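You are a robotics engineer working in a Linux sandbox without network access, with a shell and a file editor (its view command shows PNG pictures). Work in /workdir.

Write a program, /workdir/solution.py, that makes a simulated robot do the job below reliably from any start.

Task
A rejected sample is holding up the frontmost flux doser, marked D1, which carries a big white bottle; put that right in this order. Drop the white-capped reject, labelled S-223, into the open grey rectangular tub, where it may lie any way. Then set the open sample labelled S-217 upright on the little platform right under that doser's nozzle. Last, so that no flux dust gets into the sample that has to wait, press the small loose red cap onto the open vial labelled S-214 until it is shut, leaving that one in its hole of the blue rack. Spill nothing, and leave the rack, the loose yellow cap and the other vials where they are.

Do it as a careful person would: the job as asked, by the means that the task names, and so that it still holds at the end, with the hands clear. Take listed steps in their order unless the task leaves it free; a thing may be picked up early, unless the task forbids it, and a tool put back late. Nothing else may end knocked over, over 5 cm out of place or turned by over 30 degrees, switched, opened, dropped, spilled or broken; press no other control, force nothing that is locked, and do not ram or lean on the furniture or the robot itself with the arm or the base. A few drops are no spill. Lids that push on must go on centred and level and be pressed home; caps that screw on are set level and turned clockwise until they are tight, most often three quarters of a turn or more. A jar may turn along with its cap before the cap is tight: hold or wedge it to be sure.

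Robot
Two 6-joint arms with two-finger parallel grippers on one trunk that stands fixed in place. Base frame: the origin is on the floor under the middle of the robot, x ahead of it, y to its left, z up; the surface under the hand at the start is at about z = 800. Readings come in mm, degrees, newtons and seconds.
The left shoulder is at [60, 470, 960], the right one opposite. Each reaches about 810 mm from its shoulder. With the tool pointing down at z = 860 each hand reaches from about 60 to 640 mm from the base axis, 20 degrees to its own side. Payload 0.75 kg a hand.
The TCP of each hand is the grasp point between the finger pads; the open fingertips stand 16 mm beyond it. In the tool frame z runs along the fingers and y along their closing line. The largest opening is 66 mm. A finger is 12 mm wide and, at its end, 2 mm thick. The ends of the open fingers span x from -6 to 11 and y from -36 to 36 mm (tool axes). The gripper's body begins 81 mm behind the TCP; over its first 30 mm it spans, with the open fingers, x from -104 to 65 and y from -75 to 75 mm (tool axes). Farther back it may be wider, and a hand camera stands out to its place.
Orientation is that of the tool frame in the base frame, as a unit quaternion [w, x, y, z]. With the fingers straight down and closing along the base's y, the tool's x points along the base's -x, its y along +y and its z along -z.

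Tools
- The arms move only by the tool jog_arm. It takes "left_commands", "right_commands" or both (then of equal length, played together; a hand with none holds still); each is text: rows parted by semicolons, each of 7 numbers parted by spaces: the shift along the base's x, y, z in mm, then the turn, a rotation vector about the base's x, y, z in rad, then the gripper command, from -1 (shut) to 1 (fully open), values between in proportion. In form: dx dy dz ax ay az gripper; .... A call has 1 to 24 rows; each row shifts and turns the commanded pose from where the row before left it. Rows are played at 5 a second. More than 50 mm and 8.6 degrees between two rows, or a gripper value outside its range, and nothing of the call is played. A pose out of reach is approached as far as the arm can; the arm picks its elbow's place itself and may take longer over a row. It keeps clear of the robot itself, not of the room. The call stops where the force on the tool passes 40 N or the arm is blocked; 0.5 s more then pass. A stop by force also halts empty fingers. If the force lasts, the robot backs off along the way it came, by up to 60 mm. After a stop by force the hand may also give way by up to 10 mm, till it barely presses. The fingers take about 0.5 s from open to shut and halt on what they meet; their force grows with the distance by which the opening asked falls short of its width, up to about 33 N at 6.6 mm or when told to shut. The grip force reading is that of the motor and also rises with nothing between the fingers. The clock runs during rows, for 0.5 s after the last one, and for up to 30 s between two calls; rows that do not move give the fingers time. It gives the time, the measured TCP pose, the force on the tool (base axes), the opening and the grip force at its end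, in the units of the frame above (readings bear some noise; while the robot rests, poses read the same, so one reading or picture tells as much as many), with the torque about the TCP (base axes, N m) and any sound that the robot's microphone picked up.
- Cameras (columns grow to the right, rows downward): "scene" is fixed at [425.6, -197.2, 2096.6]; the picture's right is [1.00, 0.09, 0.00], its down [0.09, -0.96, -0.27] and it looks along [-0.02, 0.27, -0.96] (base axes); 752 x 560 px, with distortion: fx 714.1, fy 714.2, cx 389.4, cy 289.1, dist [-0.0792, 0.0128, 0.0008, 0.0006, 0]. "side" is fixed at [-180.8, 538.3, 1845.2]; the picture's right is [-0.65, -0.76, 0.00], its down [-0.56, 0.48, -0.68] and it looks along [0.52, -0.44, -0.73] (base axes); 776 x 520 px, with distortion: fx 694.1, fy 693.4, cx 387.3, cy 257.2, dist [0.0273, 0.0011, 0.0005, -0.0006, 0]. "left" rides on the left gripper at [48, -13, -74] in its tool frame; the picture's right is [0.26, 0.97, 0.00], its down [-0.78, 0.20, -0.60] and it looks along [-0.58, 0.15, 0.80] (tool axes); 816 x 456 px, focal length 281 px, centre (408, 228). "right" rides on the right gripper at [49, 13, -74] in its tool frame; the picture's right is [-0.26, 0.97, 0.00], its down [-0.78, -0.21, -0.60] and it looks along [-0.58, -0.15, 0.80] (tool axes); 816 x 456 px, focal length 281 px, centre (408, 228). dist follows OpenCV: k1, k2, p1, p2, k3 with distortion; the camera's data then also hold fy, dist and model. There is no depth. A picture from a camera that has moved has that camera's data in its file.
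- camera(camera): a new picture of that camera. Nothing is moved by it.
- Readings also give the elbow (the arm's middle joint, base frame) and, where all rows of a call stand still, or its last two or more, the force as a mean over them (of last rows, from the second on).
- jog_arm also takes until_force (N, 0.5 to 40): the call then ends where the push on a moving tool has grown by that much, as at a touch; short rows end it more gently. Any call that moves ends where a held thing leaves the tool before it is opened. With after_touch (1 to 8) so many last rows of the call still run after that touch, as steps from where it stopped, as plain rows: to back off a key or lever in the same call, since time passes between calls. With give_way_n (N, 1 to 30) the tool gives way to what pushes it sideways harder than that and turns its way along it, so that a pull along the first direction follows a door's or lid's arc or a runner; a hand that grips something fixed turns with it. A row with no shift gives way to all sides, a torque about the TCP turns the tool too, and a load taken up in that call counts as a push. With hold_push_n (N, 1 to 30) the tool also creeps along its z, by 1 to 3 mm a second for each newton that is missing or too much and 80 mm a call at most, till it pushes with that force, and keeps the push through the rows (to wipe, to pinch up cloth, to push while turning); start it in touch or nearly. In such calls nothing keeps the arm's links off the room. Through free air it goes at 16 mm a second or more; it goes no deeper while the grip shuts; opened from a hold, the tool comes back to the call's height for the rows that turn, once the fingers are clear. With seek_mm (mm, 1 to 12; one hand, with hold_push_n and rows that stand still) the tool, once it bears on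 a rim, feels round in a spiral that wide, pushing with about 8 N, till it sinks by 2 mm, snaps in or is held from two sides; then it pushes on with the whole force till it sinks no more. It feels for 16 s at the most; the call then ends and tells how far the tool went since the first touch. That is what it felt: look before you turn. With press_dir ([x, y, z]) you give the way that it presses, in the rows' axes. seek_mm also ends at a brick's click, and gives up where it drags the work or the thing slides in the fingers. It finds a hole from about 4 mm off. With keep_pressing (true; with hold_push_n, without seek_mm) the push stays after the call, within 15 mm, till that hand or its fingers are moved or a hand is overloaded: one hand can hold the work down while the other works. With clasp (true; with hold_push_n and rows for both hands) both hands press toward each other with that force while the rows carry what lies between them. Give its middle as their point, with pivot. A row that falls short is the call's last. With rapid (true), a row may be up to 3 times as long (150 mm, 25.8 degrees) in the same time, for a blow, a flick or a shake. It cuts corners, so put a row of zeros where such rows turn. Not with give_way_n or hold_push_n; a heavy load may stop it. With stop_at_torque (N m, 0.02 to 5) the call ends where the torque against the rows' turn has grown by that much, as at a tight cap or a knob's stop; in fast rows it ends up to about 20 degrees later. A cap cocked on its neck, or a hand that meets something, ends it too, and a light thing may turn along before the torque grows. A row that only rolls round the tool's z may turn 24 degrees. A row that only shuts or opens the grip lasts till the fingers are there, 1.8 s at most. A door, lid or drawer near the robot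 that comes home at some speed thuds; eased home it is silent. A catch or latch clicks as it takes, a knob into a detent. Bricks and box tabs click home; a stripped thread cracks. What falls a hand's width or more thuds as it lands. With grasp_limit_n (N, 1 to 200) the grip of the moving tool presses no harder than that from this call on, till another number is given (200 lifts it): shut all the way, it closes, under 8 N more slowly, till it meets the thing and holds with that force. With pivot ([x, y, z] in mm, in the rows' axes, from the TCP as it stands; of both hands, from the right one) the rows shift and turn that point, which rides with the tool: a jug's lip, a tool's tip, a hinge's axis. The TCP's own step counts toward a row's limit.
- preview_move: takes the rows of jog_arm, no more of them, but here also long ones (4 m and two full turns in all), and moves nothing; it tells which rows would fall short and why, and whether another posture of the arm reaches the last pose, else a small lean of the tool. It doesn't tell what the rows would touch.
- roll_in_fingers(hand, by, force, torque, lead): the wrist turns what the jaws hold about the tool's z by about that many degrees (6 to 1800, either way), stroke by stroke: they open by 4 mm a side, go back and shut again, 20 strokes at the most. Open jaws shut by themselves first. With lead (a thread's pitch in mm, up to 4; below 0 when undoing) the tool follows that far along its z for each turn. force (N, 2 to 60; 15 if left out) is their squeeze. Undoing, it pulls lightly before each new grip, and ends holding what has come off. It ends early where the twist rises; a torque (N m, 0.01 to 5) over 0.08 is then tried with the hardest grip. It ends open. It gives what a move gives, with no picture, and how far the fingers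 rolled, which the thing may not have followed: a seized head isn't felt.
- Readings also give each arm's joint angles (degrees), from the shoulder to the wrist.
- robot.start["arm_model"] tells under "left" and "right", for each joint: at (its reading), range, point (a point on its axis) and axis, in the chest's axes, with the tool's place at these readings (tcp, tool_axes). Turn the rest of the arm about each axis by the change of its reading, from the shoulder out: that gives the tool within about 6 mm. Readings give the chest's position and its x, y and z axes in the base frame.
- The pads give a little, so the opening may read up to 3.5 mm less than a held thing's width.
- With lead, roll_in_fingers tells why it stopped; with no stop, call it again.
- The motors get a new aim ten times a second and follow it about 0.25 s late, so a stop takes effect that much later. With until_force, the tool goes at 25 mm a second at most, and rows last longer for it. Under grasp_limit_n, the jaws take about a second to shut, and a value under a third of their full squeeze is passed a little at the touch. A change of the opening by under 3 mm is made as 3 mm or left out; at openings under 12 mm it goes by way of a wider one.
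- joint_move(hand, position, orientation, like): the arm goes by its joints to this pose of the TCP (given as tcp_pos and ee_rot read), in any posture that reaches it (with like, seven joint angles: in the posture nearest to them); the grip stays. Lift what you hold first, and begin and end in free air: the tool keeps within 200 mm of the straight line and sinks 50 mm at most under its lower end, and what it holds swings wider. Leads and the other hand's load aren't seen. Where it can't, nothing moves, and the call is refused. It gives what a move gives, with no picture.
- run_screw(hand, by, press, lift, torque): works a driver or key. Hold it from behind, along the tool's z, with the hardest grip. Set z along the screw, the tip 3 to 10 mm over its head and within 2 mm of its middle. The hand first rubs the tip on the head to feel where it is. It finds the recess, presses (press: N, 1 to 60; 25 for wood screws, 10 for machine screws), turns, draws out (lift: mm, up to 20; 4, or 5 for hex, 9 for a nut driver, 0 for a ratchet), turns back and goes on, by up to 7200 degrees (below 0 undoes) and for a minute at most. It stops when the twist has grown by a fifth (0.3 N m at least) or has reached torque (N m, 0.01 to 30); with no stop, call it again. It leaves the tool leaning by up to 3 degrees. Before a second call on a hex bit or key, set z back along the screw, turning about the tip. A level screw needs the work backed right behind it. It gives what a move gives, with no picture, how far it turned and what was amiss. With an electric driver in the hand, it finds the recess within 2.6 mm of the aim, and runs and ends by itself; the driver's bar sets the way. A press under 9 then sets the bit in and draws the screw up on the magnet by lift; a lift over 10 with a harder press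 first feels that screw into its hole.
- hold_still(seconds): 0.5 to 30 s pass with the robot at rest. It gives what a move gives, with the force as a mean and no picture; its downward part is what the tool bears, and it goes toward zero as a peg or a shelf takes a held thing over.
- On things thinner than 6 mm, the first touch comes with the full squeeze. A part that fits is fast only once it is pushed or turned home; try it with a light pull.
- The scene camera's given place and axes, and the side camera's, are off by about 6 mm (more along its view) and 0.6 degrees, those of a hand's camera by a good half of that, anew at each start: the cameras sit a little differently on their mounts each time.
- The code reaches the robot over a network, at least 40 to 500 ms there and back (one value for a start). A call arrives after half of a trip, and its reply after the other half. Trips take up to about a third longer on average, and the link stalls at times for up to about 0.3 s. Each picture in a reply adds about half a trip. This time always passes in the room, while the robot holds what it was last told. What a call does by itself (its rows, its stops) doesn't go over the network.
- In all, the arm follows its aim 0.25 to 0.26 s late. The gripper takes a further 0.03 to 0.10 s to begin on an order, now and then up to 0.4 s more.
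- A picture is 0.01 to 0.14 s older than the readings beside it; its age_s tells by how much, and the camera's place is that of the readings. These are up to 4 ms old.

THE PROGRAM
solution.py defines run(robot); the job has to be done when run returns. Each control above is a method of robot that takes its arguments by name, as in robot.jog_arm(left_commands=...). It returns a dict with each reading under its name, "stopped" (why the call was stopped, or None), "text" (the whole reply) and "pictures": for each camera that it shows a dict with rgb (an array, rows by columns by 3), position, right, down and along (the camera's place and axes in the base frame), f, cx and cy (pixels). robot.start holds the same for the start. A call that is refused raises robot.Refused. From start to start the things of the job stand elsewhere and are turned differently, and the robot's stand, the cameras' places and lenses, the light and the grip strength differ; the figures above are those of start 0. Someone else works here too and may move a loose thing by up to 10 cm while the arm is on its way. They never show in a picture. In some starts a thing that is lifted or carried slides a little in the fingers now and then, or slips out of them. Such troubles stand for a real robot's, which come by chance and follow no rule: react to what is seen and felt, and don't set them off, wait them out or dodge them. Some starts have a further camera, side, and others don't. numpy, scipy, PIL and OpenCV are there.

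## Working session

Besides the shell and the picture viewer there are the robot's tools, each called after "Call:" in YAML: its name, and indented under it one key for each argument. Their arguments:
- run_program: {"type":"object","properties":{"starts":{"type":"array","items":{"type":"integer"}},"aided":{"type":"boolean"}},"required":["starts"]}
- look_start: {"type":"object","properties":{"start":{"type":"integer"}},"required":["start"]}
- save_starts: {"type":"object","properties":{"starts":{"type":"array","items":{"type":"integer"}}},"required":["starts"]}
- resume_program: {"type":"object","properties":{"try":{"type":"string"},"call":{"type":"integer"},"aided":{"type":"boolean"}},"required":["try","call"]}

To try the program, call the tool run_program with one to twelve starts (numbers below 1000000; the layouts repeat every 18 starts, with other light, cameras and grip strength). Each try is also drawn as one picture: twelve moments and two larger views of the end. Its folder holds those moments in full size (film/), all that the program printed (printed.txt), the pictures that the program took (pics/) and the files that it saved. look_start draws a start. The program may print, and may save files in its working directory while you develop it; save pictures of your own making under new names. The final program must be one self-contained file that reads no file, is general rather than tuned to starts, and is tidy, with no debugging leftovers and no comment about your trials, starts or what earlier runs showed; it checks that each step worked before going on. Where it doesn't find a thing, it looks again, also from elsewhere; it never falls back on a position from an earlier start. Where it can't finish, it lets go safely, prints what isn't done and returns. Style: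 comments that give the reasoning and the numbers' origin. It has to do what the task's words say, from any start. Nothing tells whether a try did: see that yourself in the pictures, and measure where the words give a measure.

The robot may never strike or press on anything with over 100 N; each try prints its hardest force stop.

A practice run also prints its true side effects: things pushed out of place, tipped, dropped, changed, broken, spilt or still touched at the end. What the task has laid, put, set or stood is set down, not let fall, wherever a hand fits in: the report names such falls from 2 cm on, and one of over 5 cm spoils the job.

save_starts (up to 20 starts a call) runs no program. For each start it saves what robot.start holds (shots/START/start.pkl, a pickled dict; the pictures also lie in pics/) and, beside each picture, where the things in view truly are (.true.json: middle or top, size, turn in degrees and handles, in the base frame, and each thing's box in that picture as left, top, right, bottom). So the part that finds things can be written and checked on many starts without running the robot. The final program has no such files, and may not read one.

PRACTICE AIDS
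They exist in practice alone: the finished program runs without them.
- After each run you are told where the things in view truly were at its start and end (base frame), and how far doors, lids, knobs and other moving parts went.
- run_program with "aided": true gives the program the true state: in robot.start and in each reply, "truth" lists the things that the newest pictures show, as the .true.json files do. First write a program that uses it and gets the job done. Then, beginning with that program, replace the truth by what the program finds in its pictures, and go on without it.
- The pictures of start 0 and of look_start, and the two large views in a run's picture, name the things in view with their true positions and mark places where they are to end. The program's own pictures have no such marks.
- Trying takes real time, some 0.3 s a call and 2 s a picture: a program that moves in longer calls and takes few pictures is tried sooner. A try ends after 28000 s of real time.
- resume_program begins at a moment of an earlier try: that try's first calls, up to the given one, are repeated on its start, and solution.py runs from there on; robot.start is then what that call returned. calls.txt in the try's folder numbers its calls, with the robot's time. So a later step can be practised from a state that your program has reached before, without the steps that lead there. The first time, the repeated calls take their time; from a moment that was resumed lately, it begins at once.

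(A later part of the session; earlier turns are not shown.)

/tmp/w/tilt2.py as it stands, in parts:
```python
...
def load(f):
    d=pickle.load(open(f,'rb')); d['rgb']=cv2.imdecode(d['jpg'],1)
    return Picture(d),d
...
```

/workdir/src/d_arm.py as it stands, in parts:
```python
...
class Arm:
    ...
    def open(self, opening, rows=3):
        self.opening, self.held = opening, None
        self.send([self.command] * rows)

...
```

```bash
cd /workdir; python3 - <<'E'
import pickle,cv2
d=pickle.load(open('runs/072_start605006/k010_take_vial.pkl','rb'))
im=cv2.imdecode(d['jpg'],1)[...,::-1]
cv2.imwrite('view/a.png',cv2.resize(im,None,fx=2,fy=2,interpolation=cv2.INTER_CUBIC))
E
cat src/b_see.py | sed -n 1,215p; sed -n '/^def rim_outline/,/^def /p' src/*.py
```

```text
# ---------------------------------------------------------------------------
# Pictures, and outlines that are fitted to them
# ---------------------------------------------------------------------------
class Picture:
    """A camera's picture with its geometry, and layers that bring out brightness and each colour."""

    def __init__(self, data):
        self.rgb = np.asarray(data["rgb"])
        self.pos = np.array(data["position"], float)
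        u, _, v = np.linalg.svd(np.c_[data["right"], data["down"], data["along"]])
        self.axes = u @ v
        self.focal = np.array([data["f"], data.get("fy", data["f"])], float)
        self.centre = np.array([data["cx"], data["cy"]], float)
        self.dist = np.array(data.get("dist", np.zeros(5)), float)
        soft = cv2.GaussianBlur(self.rgb.astype(np.float32), (0, 0), 0.7)
        r, g, b = np.moveaxis(soft, 2, 0)
        # Logarithms and ratios do not change with the exposure. The added
        # constants keep the grain of nearly black parts from looking like edges.
        self.layers = {
            "grey": np.log(soft.mean(2) + 25),
            "white": np.log((soft.min(2) + 25) / (np.median(soft) + 25)),
            "red": (r - np.maximum(g, b)) / (r + 30),
            "green": (g - np.maximum(r, b)) / (g + 30),
            "blue": (b - np.maximum(r, g)) / (b + 30),
            "yellow": (np.minimum(r, g) - b) / (np.maximum(r, g) + 30),
        }

    def project(self, points):
        """The pixels at which these points show. The distortion is OpenCV's, and only holds near the picture."""
        c = (np.asarray(points) - self.pos) @ self.axes
        xy = c[..., :2] / np.maximum(c[..., 2:], 1.0)
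        if self.dist.any():
            k1, k2, p1, p2, k3 = self.dist
            x, y = np.clip(xy[..., 0], -1.2, 1.2), np.clip(xy[..., 1], -1.2, 1.2)
            rr = x * x + y * y
            k = 1 + rr * (k1 + rr * (k2 + rr * k3))
            xy = np.stack([x * k + 2 * p1 * x * y + p2 * (rr + 2 * x * x),
                           y * k + 2 * p2 * x * y + p1 * (rr + 2 * y * y)], -1)
        return xy * self.focal + self.centre

    def rays(self, pixels):
        xy = (np.asarray(pixels, float).reshape(-1, 1, 2) - self.centre) / self.focal
        xy = cv2.undistortPoints(xy, np.eye(3), self.dist)[:, 0]
        return np.c_[xy, np.ones(len(xy))] @ self.axes.T

    def on_plane(self, pixels, z):
        rays = self.rays(pixels)
        return self.pos + rays * ((z - self.pos[2]) / np.minimum(rays[:, 2:], -1e-3))

    def mm_per_pixel(self, point):
        return float(np.linalg.norm(point - self.pos) / self.focal[0])

    def sample(self, layer, pixels):
        """Values of a layer at these pixels; NaN outside the picture."""
        flat = np.asarray(pixels, np.float32).reshape(-1, 2)
        n = len(flat)
        flat = np.pad(flat, ((0, -n % 1024), (0, 0))).reshape(-1, 1024, 2)  # remap limits a side's length
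        out = cv2.remap(self.layers[layer], flat, None, cv2.INTER_LINEAR, borderValue=np.nan)
        return out.ravel()[:n].reshape(np.shape(pixels)[:-1])

    def blobs(self, layer, least, z):
        """(middle, diameter) of each patch of a colour, taken to lie level at height z."""
        mask = (self.layers[layer] > least).astype(np.uint8)
        found = []
        for contour in cv2.findContours(mask, cv2.RETR_EXTERNAL, cv2.CHAIN_APPROX_NONE)[0]:
            if len(contour) < 10:
                continue
            hull = self.on_plane(cv2.convexHull(contour), z)
            m = cv2.moments(hull[:, :2].astype(np.float32))
            if m["m00"] > 20:
                middle = np.array([m["m10"] / m["m00"], m["m01"] / m["m00"], z])
                found.append((middle, 2 * np.sqrt(m["m00"] / np.pi) + self.mm_per_pixel(middle)))
        return found

    def true_turn(self, bench_yaw):
        """The turn that takes the camera's axes as read to its true ones, or None.

        Nearly all straight edges of the machine run along the bench's three axes, so
        the plane through the camera and such an edge contains one of those axes.
        """
        grey = np.sqrt(cv2.cvtColor(self.rgb, cv2.COLOR_RGB2GRAY) / 255.0)
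        lines = cv2.createLineSegmentDetector().detect((grey * 255).astype(np.uint8))[0]
        if lines is None:
            return None
        lines = lines[:, 0]
        length = np.linalg.norm(lines[:, 2:] - lines[:, :2], axis=1)
        lines, length = lines[length > 18], length[length > 18]
        if len(lines) < 20:
            return None
        bench = about(2, np.radians(bench_yaw))
        normals = np.cross(self.rays(lines[:, :2]), self.rays(lines[:, 2:])) @ bench
        normals /= np.linalg.norm(normals, axis=1, keepdims=True)
        noise = np.hypot(0.45 / length, 0.002)  # half a pixel over the edge's length
        # Vote among the turns that the readings' error allows (up to 6 degrees), then refine the winner.
        steps = np.radians(span(7.5, 1.25))
        turns = Rotation.from_rotvec(grid(steps, steps, steps)).as_matrix()
        misfit = np.abs(turns @ normals.T).min(1)
        votes = np.exp(-0.5 * (misfit / np.hypot(noise, 0.012)) ** 2) @ np.minimum(length, 80)
        turn = turns[votes.argmax()]
        for slack in (0.012, 0.008, 0.004, 0.002, 0, 0):
            n = normals @ turn.T
            axis = np.abs(n).argmin(1)
            error, slope = n[np.arange(len(n)), axis], np.cross(n, np.eye(3)[axis])
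            sigma = np.hypot(noise, slack)
            weighted = slope.T / (sigma * (1 + (error / sigma / 1.5) ** 2)) ** 2
            information = weighted @ slope + np.eye(3) * 400  # known to 0.05 rad beforehand
            turn = Rotation.from_rotvec(-np.linalg.solve(information, weighted @ error)).as_matrix() @ turn
        if np.sqrt(np.diag(np.linalg.inv(information))).max() > np.radians(0.6):
            return None
        return bench @ turn @ bench.T


# Kinds of edge: brighter inside than outside, a thin bright line, or a step either way.
STEP, RIDGE, EITHER = 0, 1, 2


class Outline:
    """Points on a thing's edges, from its origin, each with the direction out of the thing.

    How well it fits is told as the share of its points that lie on clear edges: 0.8 or more for a
    thing in plain view, less by what the fingers hide, and 0.3 to 0.55 on mere clutter.
    """

    def __init__(self, layer="grey", full=0.25):
        self.layer, self.full = layer, full  # full: the contrast of a clear edge
        self.points, self.along, self.out = np.zeros((3, 0, 3))
        self.kind, self.turn = np.zeros(0, int), np.eye(3)

    def add(self, points, along, out, kind):
        self.points = np.r_[self.points, points]
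        self.along = np.r_[self.along, np.broadcast_to(along, points.shape)]
        self.out = np.r_[self.out, np.broadcast_to(out, points.shape)]
        self.kind = np.r_[self.kind, np.full(len(points), kind)]
        return self

    def line(self, a, b, out, n, kind=STEP):
        a, b = np.array(a, float), np.array(b, float)
        points = a + (b - a) * (np.arange(n)[:, None] + 0.5) / n
        return self.add(points, (b - a) / np.linalg.norm(b - a), out, kind)

    def arc(self, radius, z, n, kind=STEP, middle=0.0, half=180.0, out=None):
        angles = middle + half * ((np.arange(n) + 0.5) * 2 / n - 1)
        radial = heading(angles)
        return self.add(radial * radius + UP * z, heading(angles + 90), radial if out is None else out, kind)

    def flanks(self, radius, z0, z1, n, eye, kind=STEP):
        """Both sides of an upright cylinder as seen from eye (given from the origin)."""
        half = np.degrees(np.arccos(min(radius / max(np.hypot(eye[0], eye[1]), 1e-6), 1)))
        for out in heading(bearing(eye) + np.array([-half, half])):
            self.line(out * radius + UP * z0, out * radius + UP * z1, out, n, kind)
        return self

    def drum(self, radius, z0, z1, n, eye):
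        """The silhouette of an upright cylinder: the far edge of the end that shows, the near edge of the other."""
        level = max(np.hypot(eye[0], eye[1]), radius)
        half, up = np.degrees(np.arccos(radius / level)), UP if eye[2] > z0 else -UP
        far, near = (z1, z0) if eye[2] > z0 else (z0, z1)
        steep = abs(eye[2]) > 0.5 * level
        self.arc(radius, far, round(n * (1 - half / 180)), STEP, bearing(eye) + 180, 180 - half, None if steep else up)
        return self.arc(radius, near, round(n * half / 180), STEP, bearing(eye), half, None if steep else -up)

    def band(self, r0, r1, z0, z1, n, eye):
        """Both edges of a ring of that section: at each point, the two corners that stand out."""
        angles = np.arange(n) * 360 / n
        radial = heading(angles)
        middle = radial * (r0 + r1) / 2 + UP * (z0 + z1) / 2
        view = middle - eye
        outward, upward = -view[:, 2:], (view * radial).sum(1, keepdims=True)
        corner = radial * np.sign(outward) * (r1 - r0) / 2 + UP * np.sign(upward) * (z1 - z0) / 2
        out = (radial * outward + UP * upward) / np.hypot(outward, upward)
        # Seen nearly edge-on, the ring closes up and only its silhouette is left.
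        for side in (-1, 1) if abs(eye[2]) > 0.14 * np.linalg.norm(eye) else (np.sign(outward),):
            self.add(middle + side * corner, heading(angles + 90), side * out, STEP)
        return self

    def turned(self, turn):
        self.points, self.along, self.out = (v @ turn.T for v in (self.points, self.along, self.out))
        self.turn = turn @ self.turn
        return self

    def pixels(self, picture, place):
        """The points in the picture, and the unit normals there that point outward."""
        points = self.points + place
        uv = picture.project(points)
        tangent = picture.project(points + self.along * 0.2) - uv
        normal = tangent[:, ::-1] * [1, -1]
        normal /= np.linalg.norm(normal, axis=1, keepdims=True) + 1e-12
        outward = ((picture.project(points + self.out * 0.2) - uv) * normal).sum(1, keepdims=True)
        return uv, np.where(outward < 0, -normal, normal)

    def response(self, picture, uv, normal, width):
        """Edge contrast at the pixels uv (..., points, 2), sampled width pixels to each side."""
        inner = picture.sample(self.layer, uv - normal * width)
        outer = picture.sample(self.layer, uv + normal * width)
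        value = np.where(self.kind == EITHER, np.abs(inner - outer), inner - outer)
        if (self.kind == RIDGE).any():
            ridge = 2 * picture.sample(self.layer, uv) - inner - outer - np.abs(inner - outer) / 2
            value = np.where(self.kind == RIDGE, ridge, value)
        return np.nan_to_num(value) / self.full

    def scores(self, picture, places, width=1.8):
        """For each place, the share of the outline that the picture shows there."""
        normal = self.pixels(picture, places.mean(0))[1]
        parts = []
        for chunk in np.array_split(places, len(places) // 4000 + 1):
            uv = picture.project(chunk[:, None] + self.points)
            parts.append(np.clip(self.response(picture, uv, normal, width), -0.5, 1).mean(1))
        return np.concatenate(parts)

    def refine(self, picture, place, free=np.eye(3), spins=(), reach=(4, 3, 2, 1.5), width=1.5):
        """Shift the outline along the free directions, and turn it about the spins, onto the
        nearest edges. Returns the share of its points that then lie on an edge, and its place."""
        place, spins = np.array(place, float), np.radians(np.reshape(spins, (-1, 3)))
def rim_outline(eye):
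    """From near by it is a white band, 1.35 mm wide and 2.3 mm high. The origin is the middle of its top."""
    return Outline(full=0.25).band(14.85, 16.2, -2.3, 0, 36, eye)


def far_tub_outline(yaw):
```

View /workdir/view/a.png

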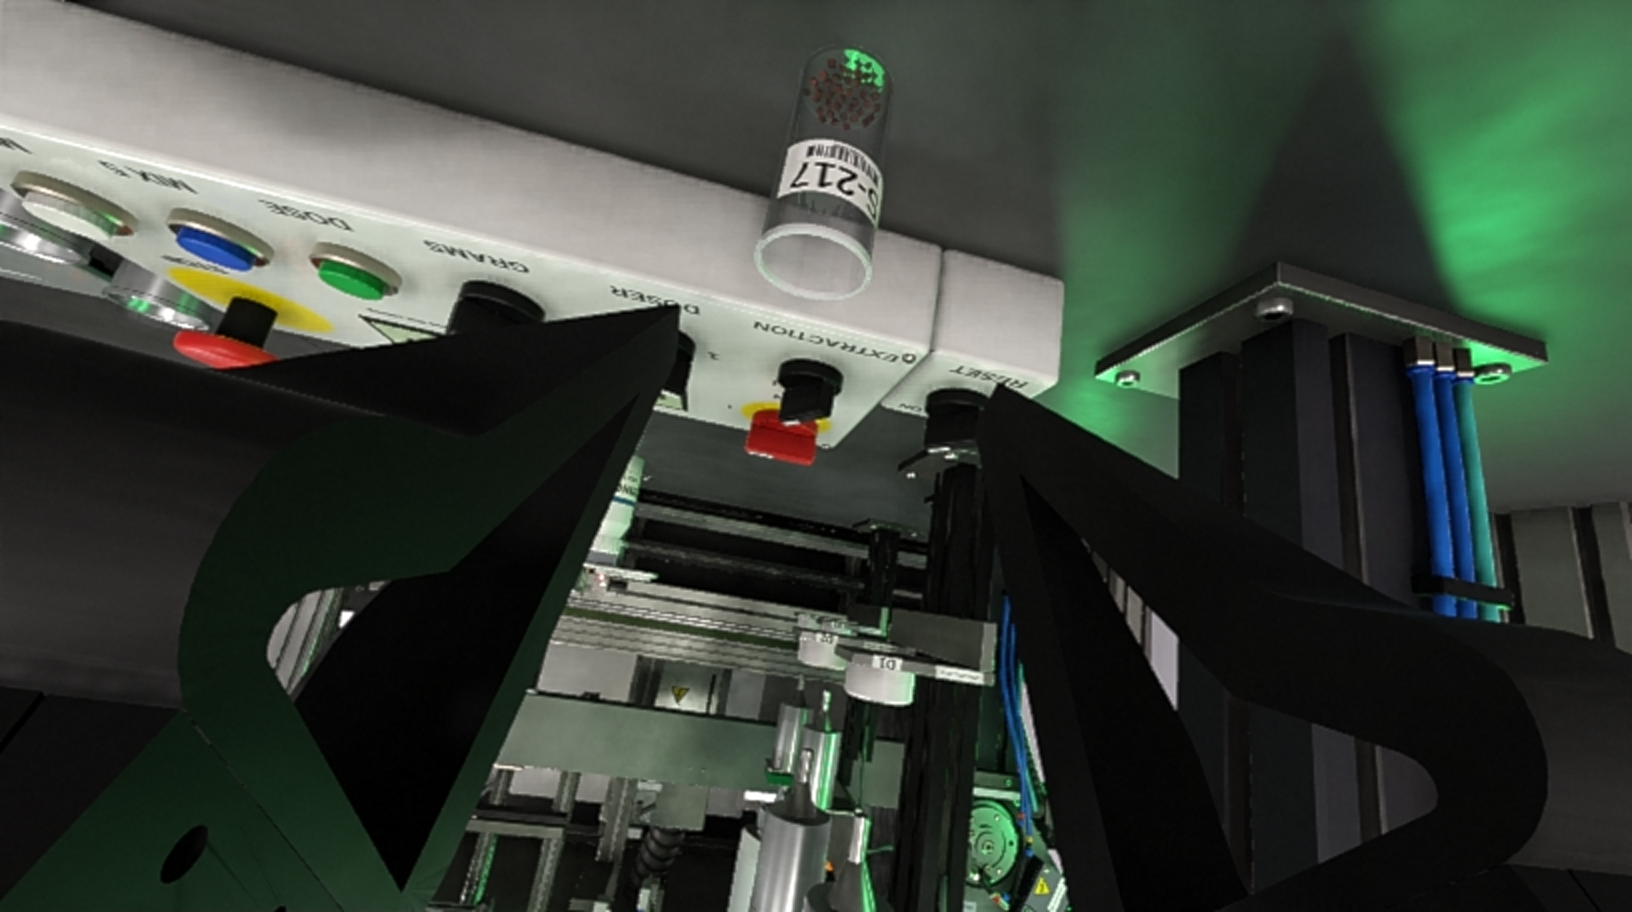

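```bash
cd /workdir; cat > /tmp/w/shares.py <<'E'
import glob,re,numpy as np,collections,sys
S=collections.defaultdict(list)
for f in sorted(glob.glob('/workdir/runs/0[3-9]*/notes.txt')):
    run=f.split('/')[3]
    if int(run[:3])<int(sys.argv[1]): continue
    prev=None;k=0;tag=''
    for l in open(f):
        w=l.split()
        if len(w)>3 and w[1]=='picture':
            tag=w[3]; k=k+1 if tag==prev else 0; prev=tag
        m=re.search(r'(sight .*?|in cup|cap lies|lifted|gauge|watch|peek) (-?\d\.\d\d)',l)
        if m and 'AGAIN' not in l: S[tag,min(k,2) if tag in('take_vial','take_reject','lay_cap_on','take_cap','seat_sample') else 0,m[1]].append((float(m[2]),run))
for k,v in sorted(S.items()):
    v.sort(); x=np.array([a for a,_ in v]); print(*k,len(v),np.percentile(x,[0,3,10,50]).round(2),[r[:3]+':'+r[9:] for _,r in v[:2]])
E
python3 /tmp/w/shares.py 37; sed -n 215,260p src/b_see.py
```

```text
cap_has_slid 0 watch 426 [0.42 0.56 0.76 0.9 ] ['048:341011', '048:341011']
drop_reject 0 sight the tub 99 [0.53 0.6  0.63 0.75] ['048:335005', '042:318008']
fetch_sample 0 gauge 16 [0.73 0.73 0.75 0.79] ['041:305011', '072:606007']
fix_on_rack 0 sight the rack 154 [0.49 0.76 0.82 0.93] ['064:502002', '048:340010']
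fixed_view 0 peek 99 [-0.14 -0.01  0.09  0.43] ['063:400031', '063:400031']
lay_cap_on 0 sight S-214 135 [0.77 0.9  0.94 0.99] ['037:206041', '047:313005']
lay_cap_on 1 gauge 137 [0.66 0.73 0.78 0.86] ['071:601002', '067:525025']
lay_cap_on 1 sight S-214 135 [0.54 0.61 0.64 0.72] ['037:206041', '056:313005']
run 0 sight the red cap 68 [0.96 0.98 0.98 1.  ] ['069:525025', '070:525025']
seat_sample 0 sight D1 90 [0.72 0.73 0.76 0.83] ['041:305011', '042:318008']
seat_sample 1 gauge 90 [0.73 0.77 0.8  0.86] ['072:313005', '042:318008']
seat_sample 1 sight D1 90 [0.68 0.69 0.73 0.78] ['047:313005', '048:339009']
seat_sample 2 gauge 220 [0.71 0.79 0.81 0.87] ['071:603004', '064:508008']
seat_sample 2 in cup 90 [0.78 0.81 0.82 0.85] ['042:320010', '042:321011']
seat_sample 2 sight D1 311 [0.36 0.43 0.51 0.71] ['072:606007', '047:201009']
see_cap_on 0 cap lies 221 [0.52 0.77 0.83 0.92] ['055:330000', '048:333003']
take_cap 0 sight the red cap 143 [0.79 0.89 0.98 1.  ] ['042:319010', '037:207050']
take_cap 1 sight the red cap 143 [0.98 0.99 1.   1.  ] ['041:307015', '055:330000']
take_cap 2 sight the red cap 20 [0.97 0.97 0.97 1.  ] ['037:201009', '037:208059']
take_reject 0 in cup 91 [0.77 0.81 0.85 0.92] ['063:3027', '072:609010']
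take_reject 0 sight D1 91 [0.7  0.77 0.8  0.87] ['063:400074', '048:340010']
take_reject 1 sight D1 91 [0.57 0.59 0.62 0.68] ['063:400058', '061:400058']
take_reject 2 lifted 121 [0.69 0.74 0.75 0.84] ['061:400058', '041:300001']
take_reject 2 sight D1 121 [0.51 0.55 0.58 0.63] ['042:310000', '072:606007']
take_vial 0 sight S-217 114 [0.56 0.57 0.71 0.96] ['072:605006', '072:605006']
take_vial 1 sight S-217 106 [0.42 0.46 0.57 0.83] ['061:400022', '061:400058']
view_doser 0 sight D1 91 [0.81 0.83 0.85 0.91] ['048:331001', '042:312002']
        place, spins = np.array(place, float), np.radians(np.reshape(spins, (-1, 3)))
        for pixels in reach:
            uv, normal = self.pixels(picture, place)
            offsets = span(pixels, 0.25)
            value = self.response(picture, uv + offsets[:, None, None] * normal, normal, width)
            best = (value * (1 - 0.3 * (offsets[:, None] / pixels) ** 2)).argmax(0)
            near = np.abs(offsets[:, None] - offsets[best]) <= 0.75
            best = np.where(near, value, -np.inf).argmax(0)
            error, strength = offsets[best], np.clip(value[best, np.arange(len(best))], 0, 1)
            moves = [*free, *(np.cross(spin, self.points) for spin in spins)]  # of 1 mm or 1 degree
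            slope = np.stack([((picture.project(self.points + place + d) - uv) * normal).sum(1) for d in moves], 1)
            step = np.zeros(len(moves))
            for scale in (pixels, pixels / 2, 0.8, 0.6):
                weighted = slope.T * strength / (1 + ((error - slope @ step) / scale) ** 2) ** 2
                step = np.linalg.solve(weighted @ slope + np.eye(len(moves)) * 0.02, weighted @ error)
            place += step[:len(free)] @ free
            self.turned(Rotation.from_rotvec(step[len(free):] @ spins).as_matrix())
        return float(np.mean(strength * (np.abs(error - slope @ step) < 1.2))), place


def peaks(places, scores, spacing, count):
    """The best places that lie at least spacing apart, as (score, place)."""
    found, scores = [], scores.copy()
    for _ in range(count):
        k = scores.argmax()
        found.append((float(scores[k]), places[k]))
        scores[np.linalg.norm(places[:, :2] - places[k, :2], axis=1) < spacing] = -1
    return found


def locate(picture, outline_from, guess, reach, rise=None):
    """(share of the outline seen, origin) of a thing within reach of the guess, and within
    rise of its height. outline_from(eye) gives its outline as seen from there."""
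    outline = outline_from(picture.pos - guess)
    view = guess + outline.points.mean(0) - picture.pos
    distance = np.linalg.norm(view)
    across = heading(bearing(view) + 90)
    frame = np.array([view / distance, across, np.cross(view / distance, across)])
    # Steps of two pixels across the view; along it, of 2 % of the distance, which changes the size as little.
    step = max(2 * distance / picture.focal[0], reach / 40)
    shifts = grid(span(reach, min(0.02 * distance, reach)), span(reach, step), span(reach, step)) @ frame
    places = guess + shifts[np.abs(shifts[:, 2]) <= (rise or reach)]
    fits = []
    for _, place in peaks(places, outline.scores(picture, places), 0.02 * distance, 4):
        for _ in range(2):
            share, place = outline_from(picture.pos - place).refine(picture, place)
```

```bash
cd /workdir; grep -h "askew [0-9]" runs/*/notes.txt | awk '{print $NF}' | sort -n | awk '{a[NR]=$1} END {print NR; for(i=NR-25;i<=NR;i++) printf "%s ", a[i]; print ""}'; ls runs/072_start610011/*see_cap* runs/071_start603004/*see_cap*; python3 - <<'E'
import pickle,cv2,glob,numpy as np
T=[]
for f in sorted(glob.glob('runs/072_start610011/*see_cap*'))+sorted(glob.glob('runs/071_start603004/*see_cap*')):
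    d=pickle.load(open(f,'rb'))
    im=cv2.imdecode(d['jpg'],1)[...,::-1][20:200,310:490][::-1,::-1]
    T.append(cv2.resize(im,(450,450),interpolation=cv2.INTER_CUBIC))
cv2.imwrite('view/a.png',np.vstack([np.hstack(T[:3]),np.hstack(T[3:6])]))
E
sed -n '/^def lean_of/,/^$/p' src/*.py; ls /tmp/w/*.py | tr '\n' ' '
```

```text
72
0.29 0.30 0.32 0.32 0.58 0.74 35.40 35.50 35.50 35.50 35.50 35.50 35.60 35.60 35.60 35.60 35.70 35.70 35.80 35.80 35.90 35.90 35.90 35.90 35.90 36.10 
runs/071_start603004/k028_see_cap_on.pkl
runs/071_start603004/k040_see_cap_on.pkl
runs/071_start603004/k041_see_cap_on.pkl
runs/072_start610011/k027_see_cap_on.pkl
runs/072_start610011/k038_see_cap_on.pkl
runs/072_start610011/k039_see_cap_on.pkl
def lean_of(picture, outline_from, place):
    """By how many degrees a thing leans that was located at this place as if it were upright."""
    turn = np.eye(3)
    for _ in range(3):
        outline = outline_from(turn.T @ (picture.pos - place)).turned(turn)
        place = outline.refine(picture, place, spins=np.eye(3)[:2])[1]
        turn = outline.turn
    return float(np.degrees(np.arccos(min(turn[2, 2], 1))))

/tmp/w/box1.py /tmp/w/box2.py /tmp/w/capstat.py /tmp/w/e1.py /tmp/w/e2.py /tmp/w/e3.py /tmp/w/ea.py /tmp/w/ed.py /tmp/w/endv.py /tmp/w/f.py /tmp/w/final_066.py /tmp/w/hook_harness.py /tmp/w/lay.py /tmp/w/p1.py /tmp/w/p2.py /tmp/w/p3.py /tmp/w/p4.py /tmp/w/p5.py /tmp/w/p6.py /tmp/w/p7.py /tmp/w/rk.py /tmp/w/s1.py /tmp/w/s2.py /tmp/w/scan.py /tmp/w/shares.py /tmp/w/sol_old.py /tmp/w/solution_dbg.py /tmp/w/st.py /tmp/w/st2.py /tmp/w/st3.py /tmp/w/t1.py /tmp/w/t10.py /tmp/w/t11.py /tmp/w/t12.py /tmp/w/t13.py /tmp/w/t14.py /tmp/w/t15.py /tmp/w/t16.py /tmp/w/t17.py /tmp/w/t2.py /tmp/w/t3.py /tmp/w/t4.py /tmp/w/t5.py /tmp/w/t6.py /tmp/w/t7.py /tmp/w/t8.py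 /tmp/w/t9.py /tmp/w/tilt.py /tmp/w/tilt2.py /tmp/w/v1.py /tmp/w/z_probe.py /tmp/w/z_probe_grip.py /tmp/w/z_probe_stretch.py 
```

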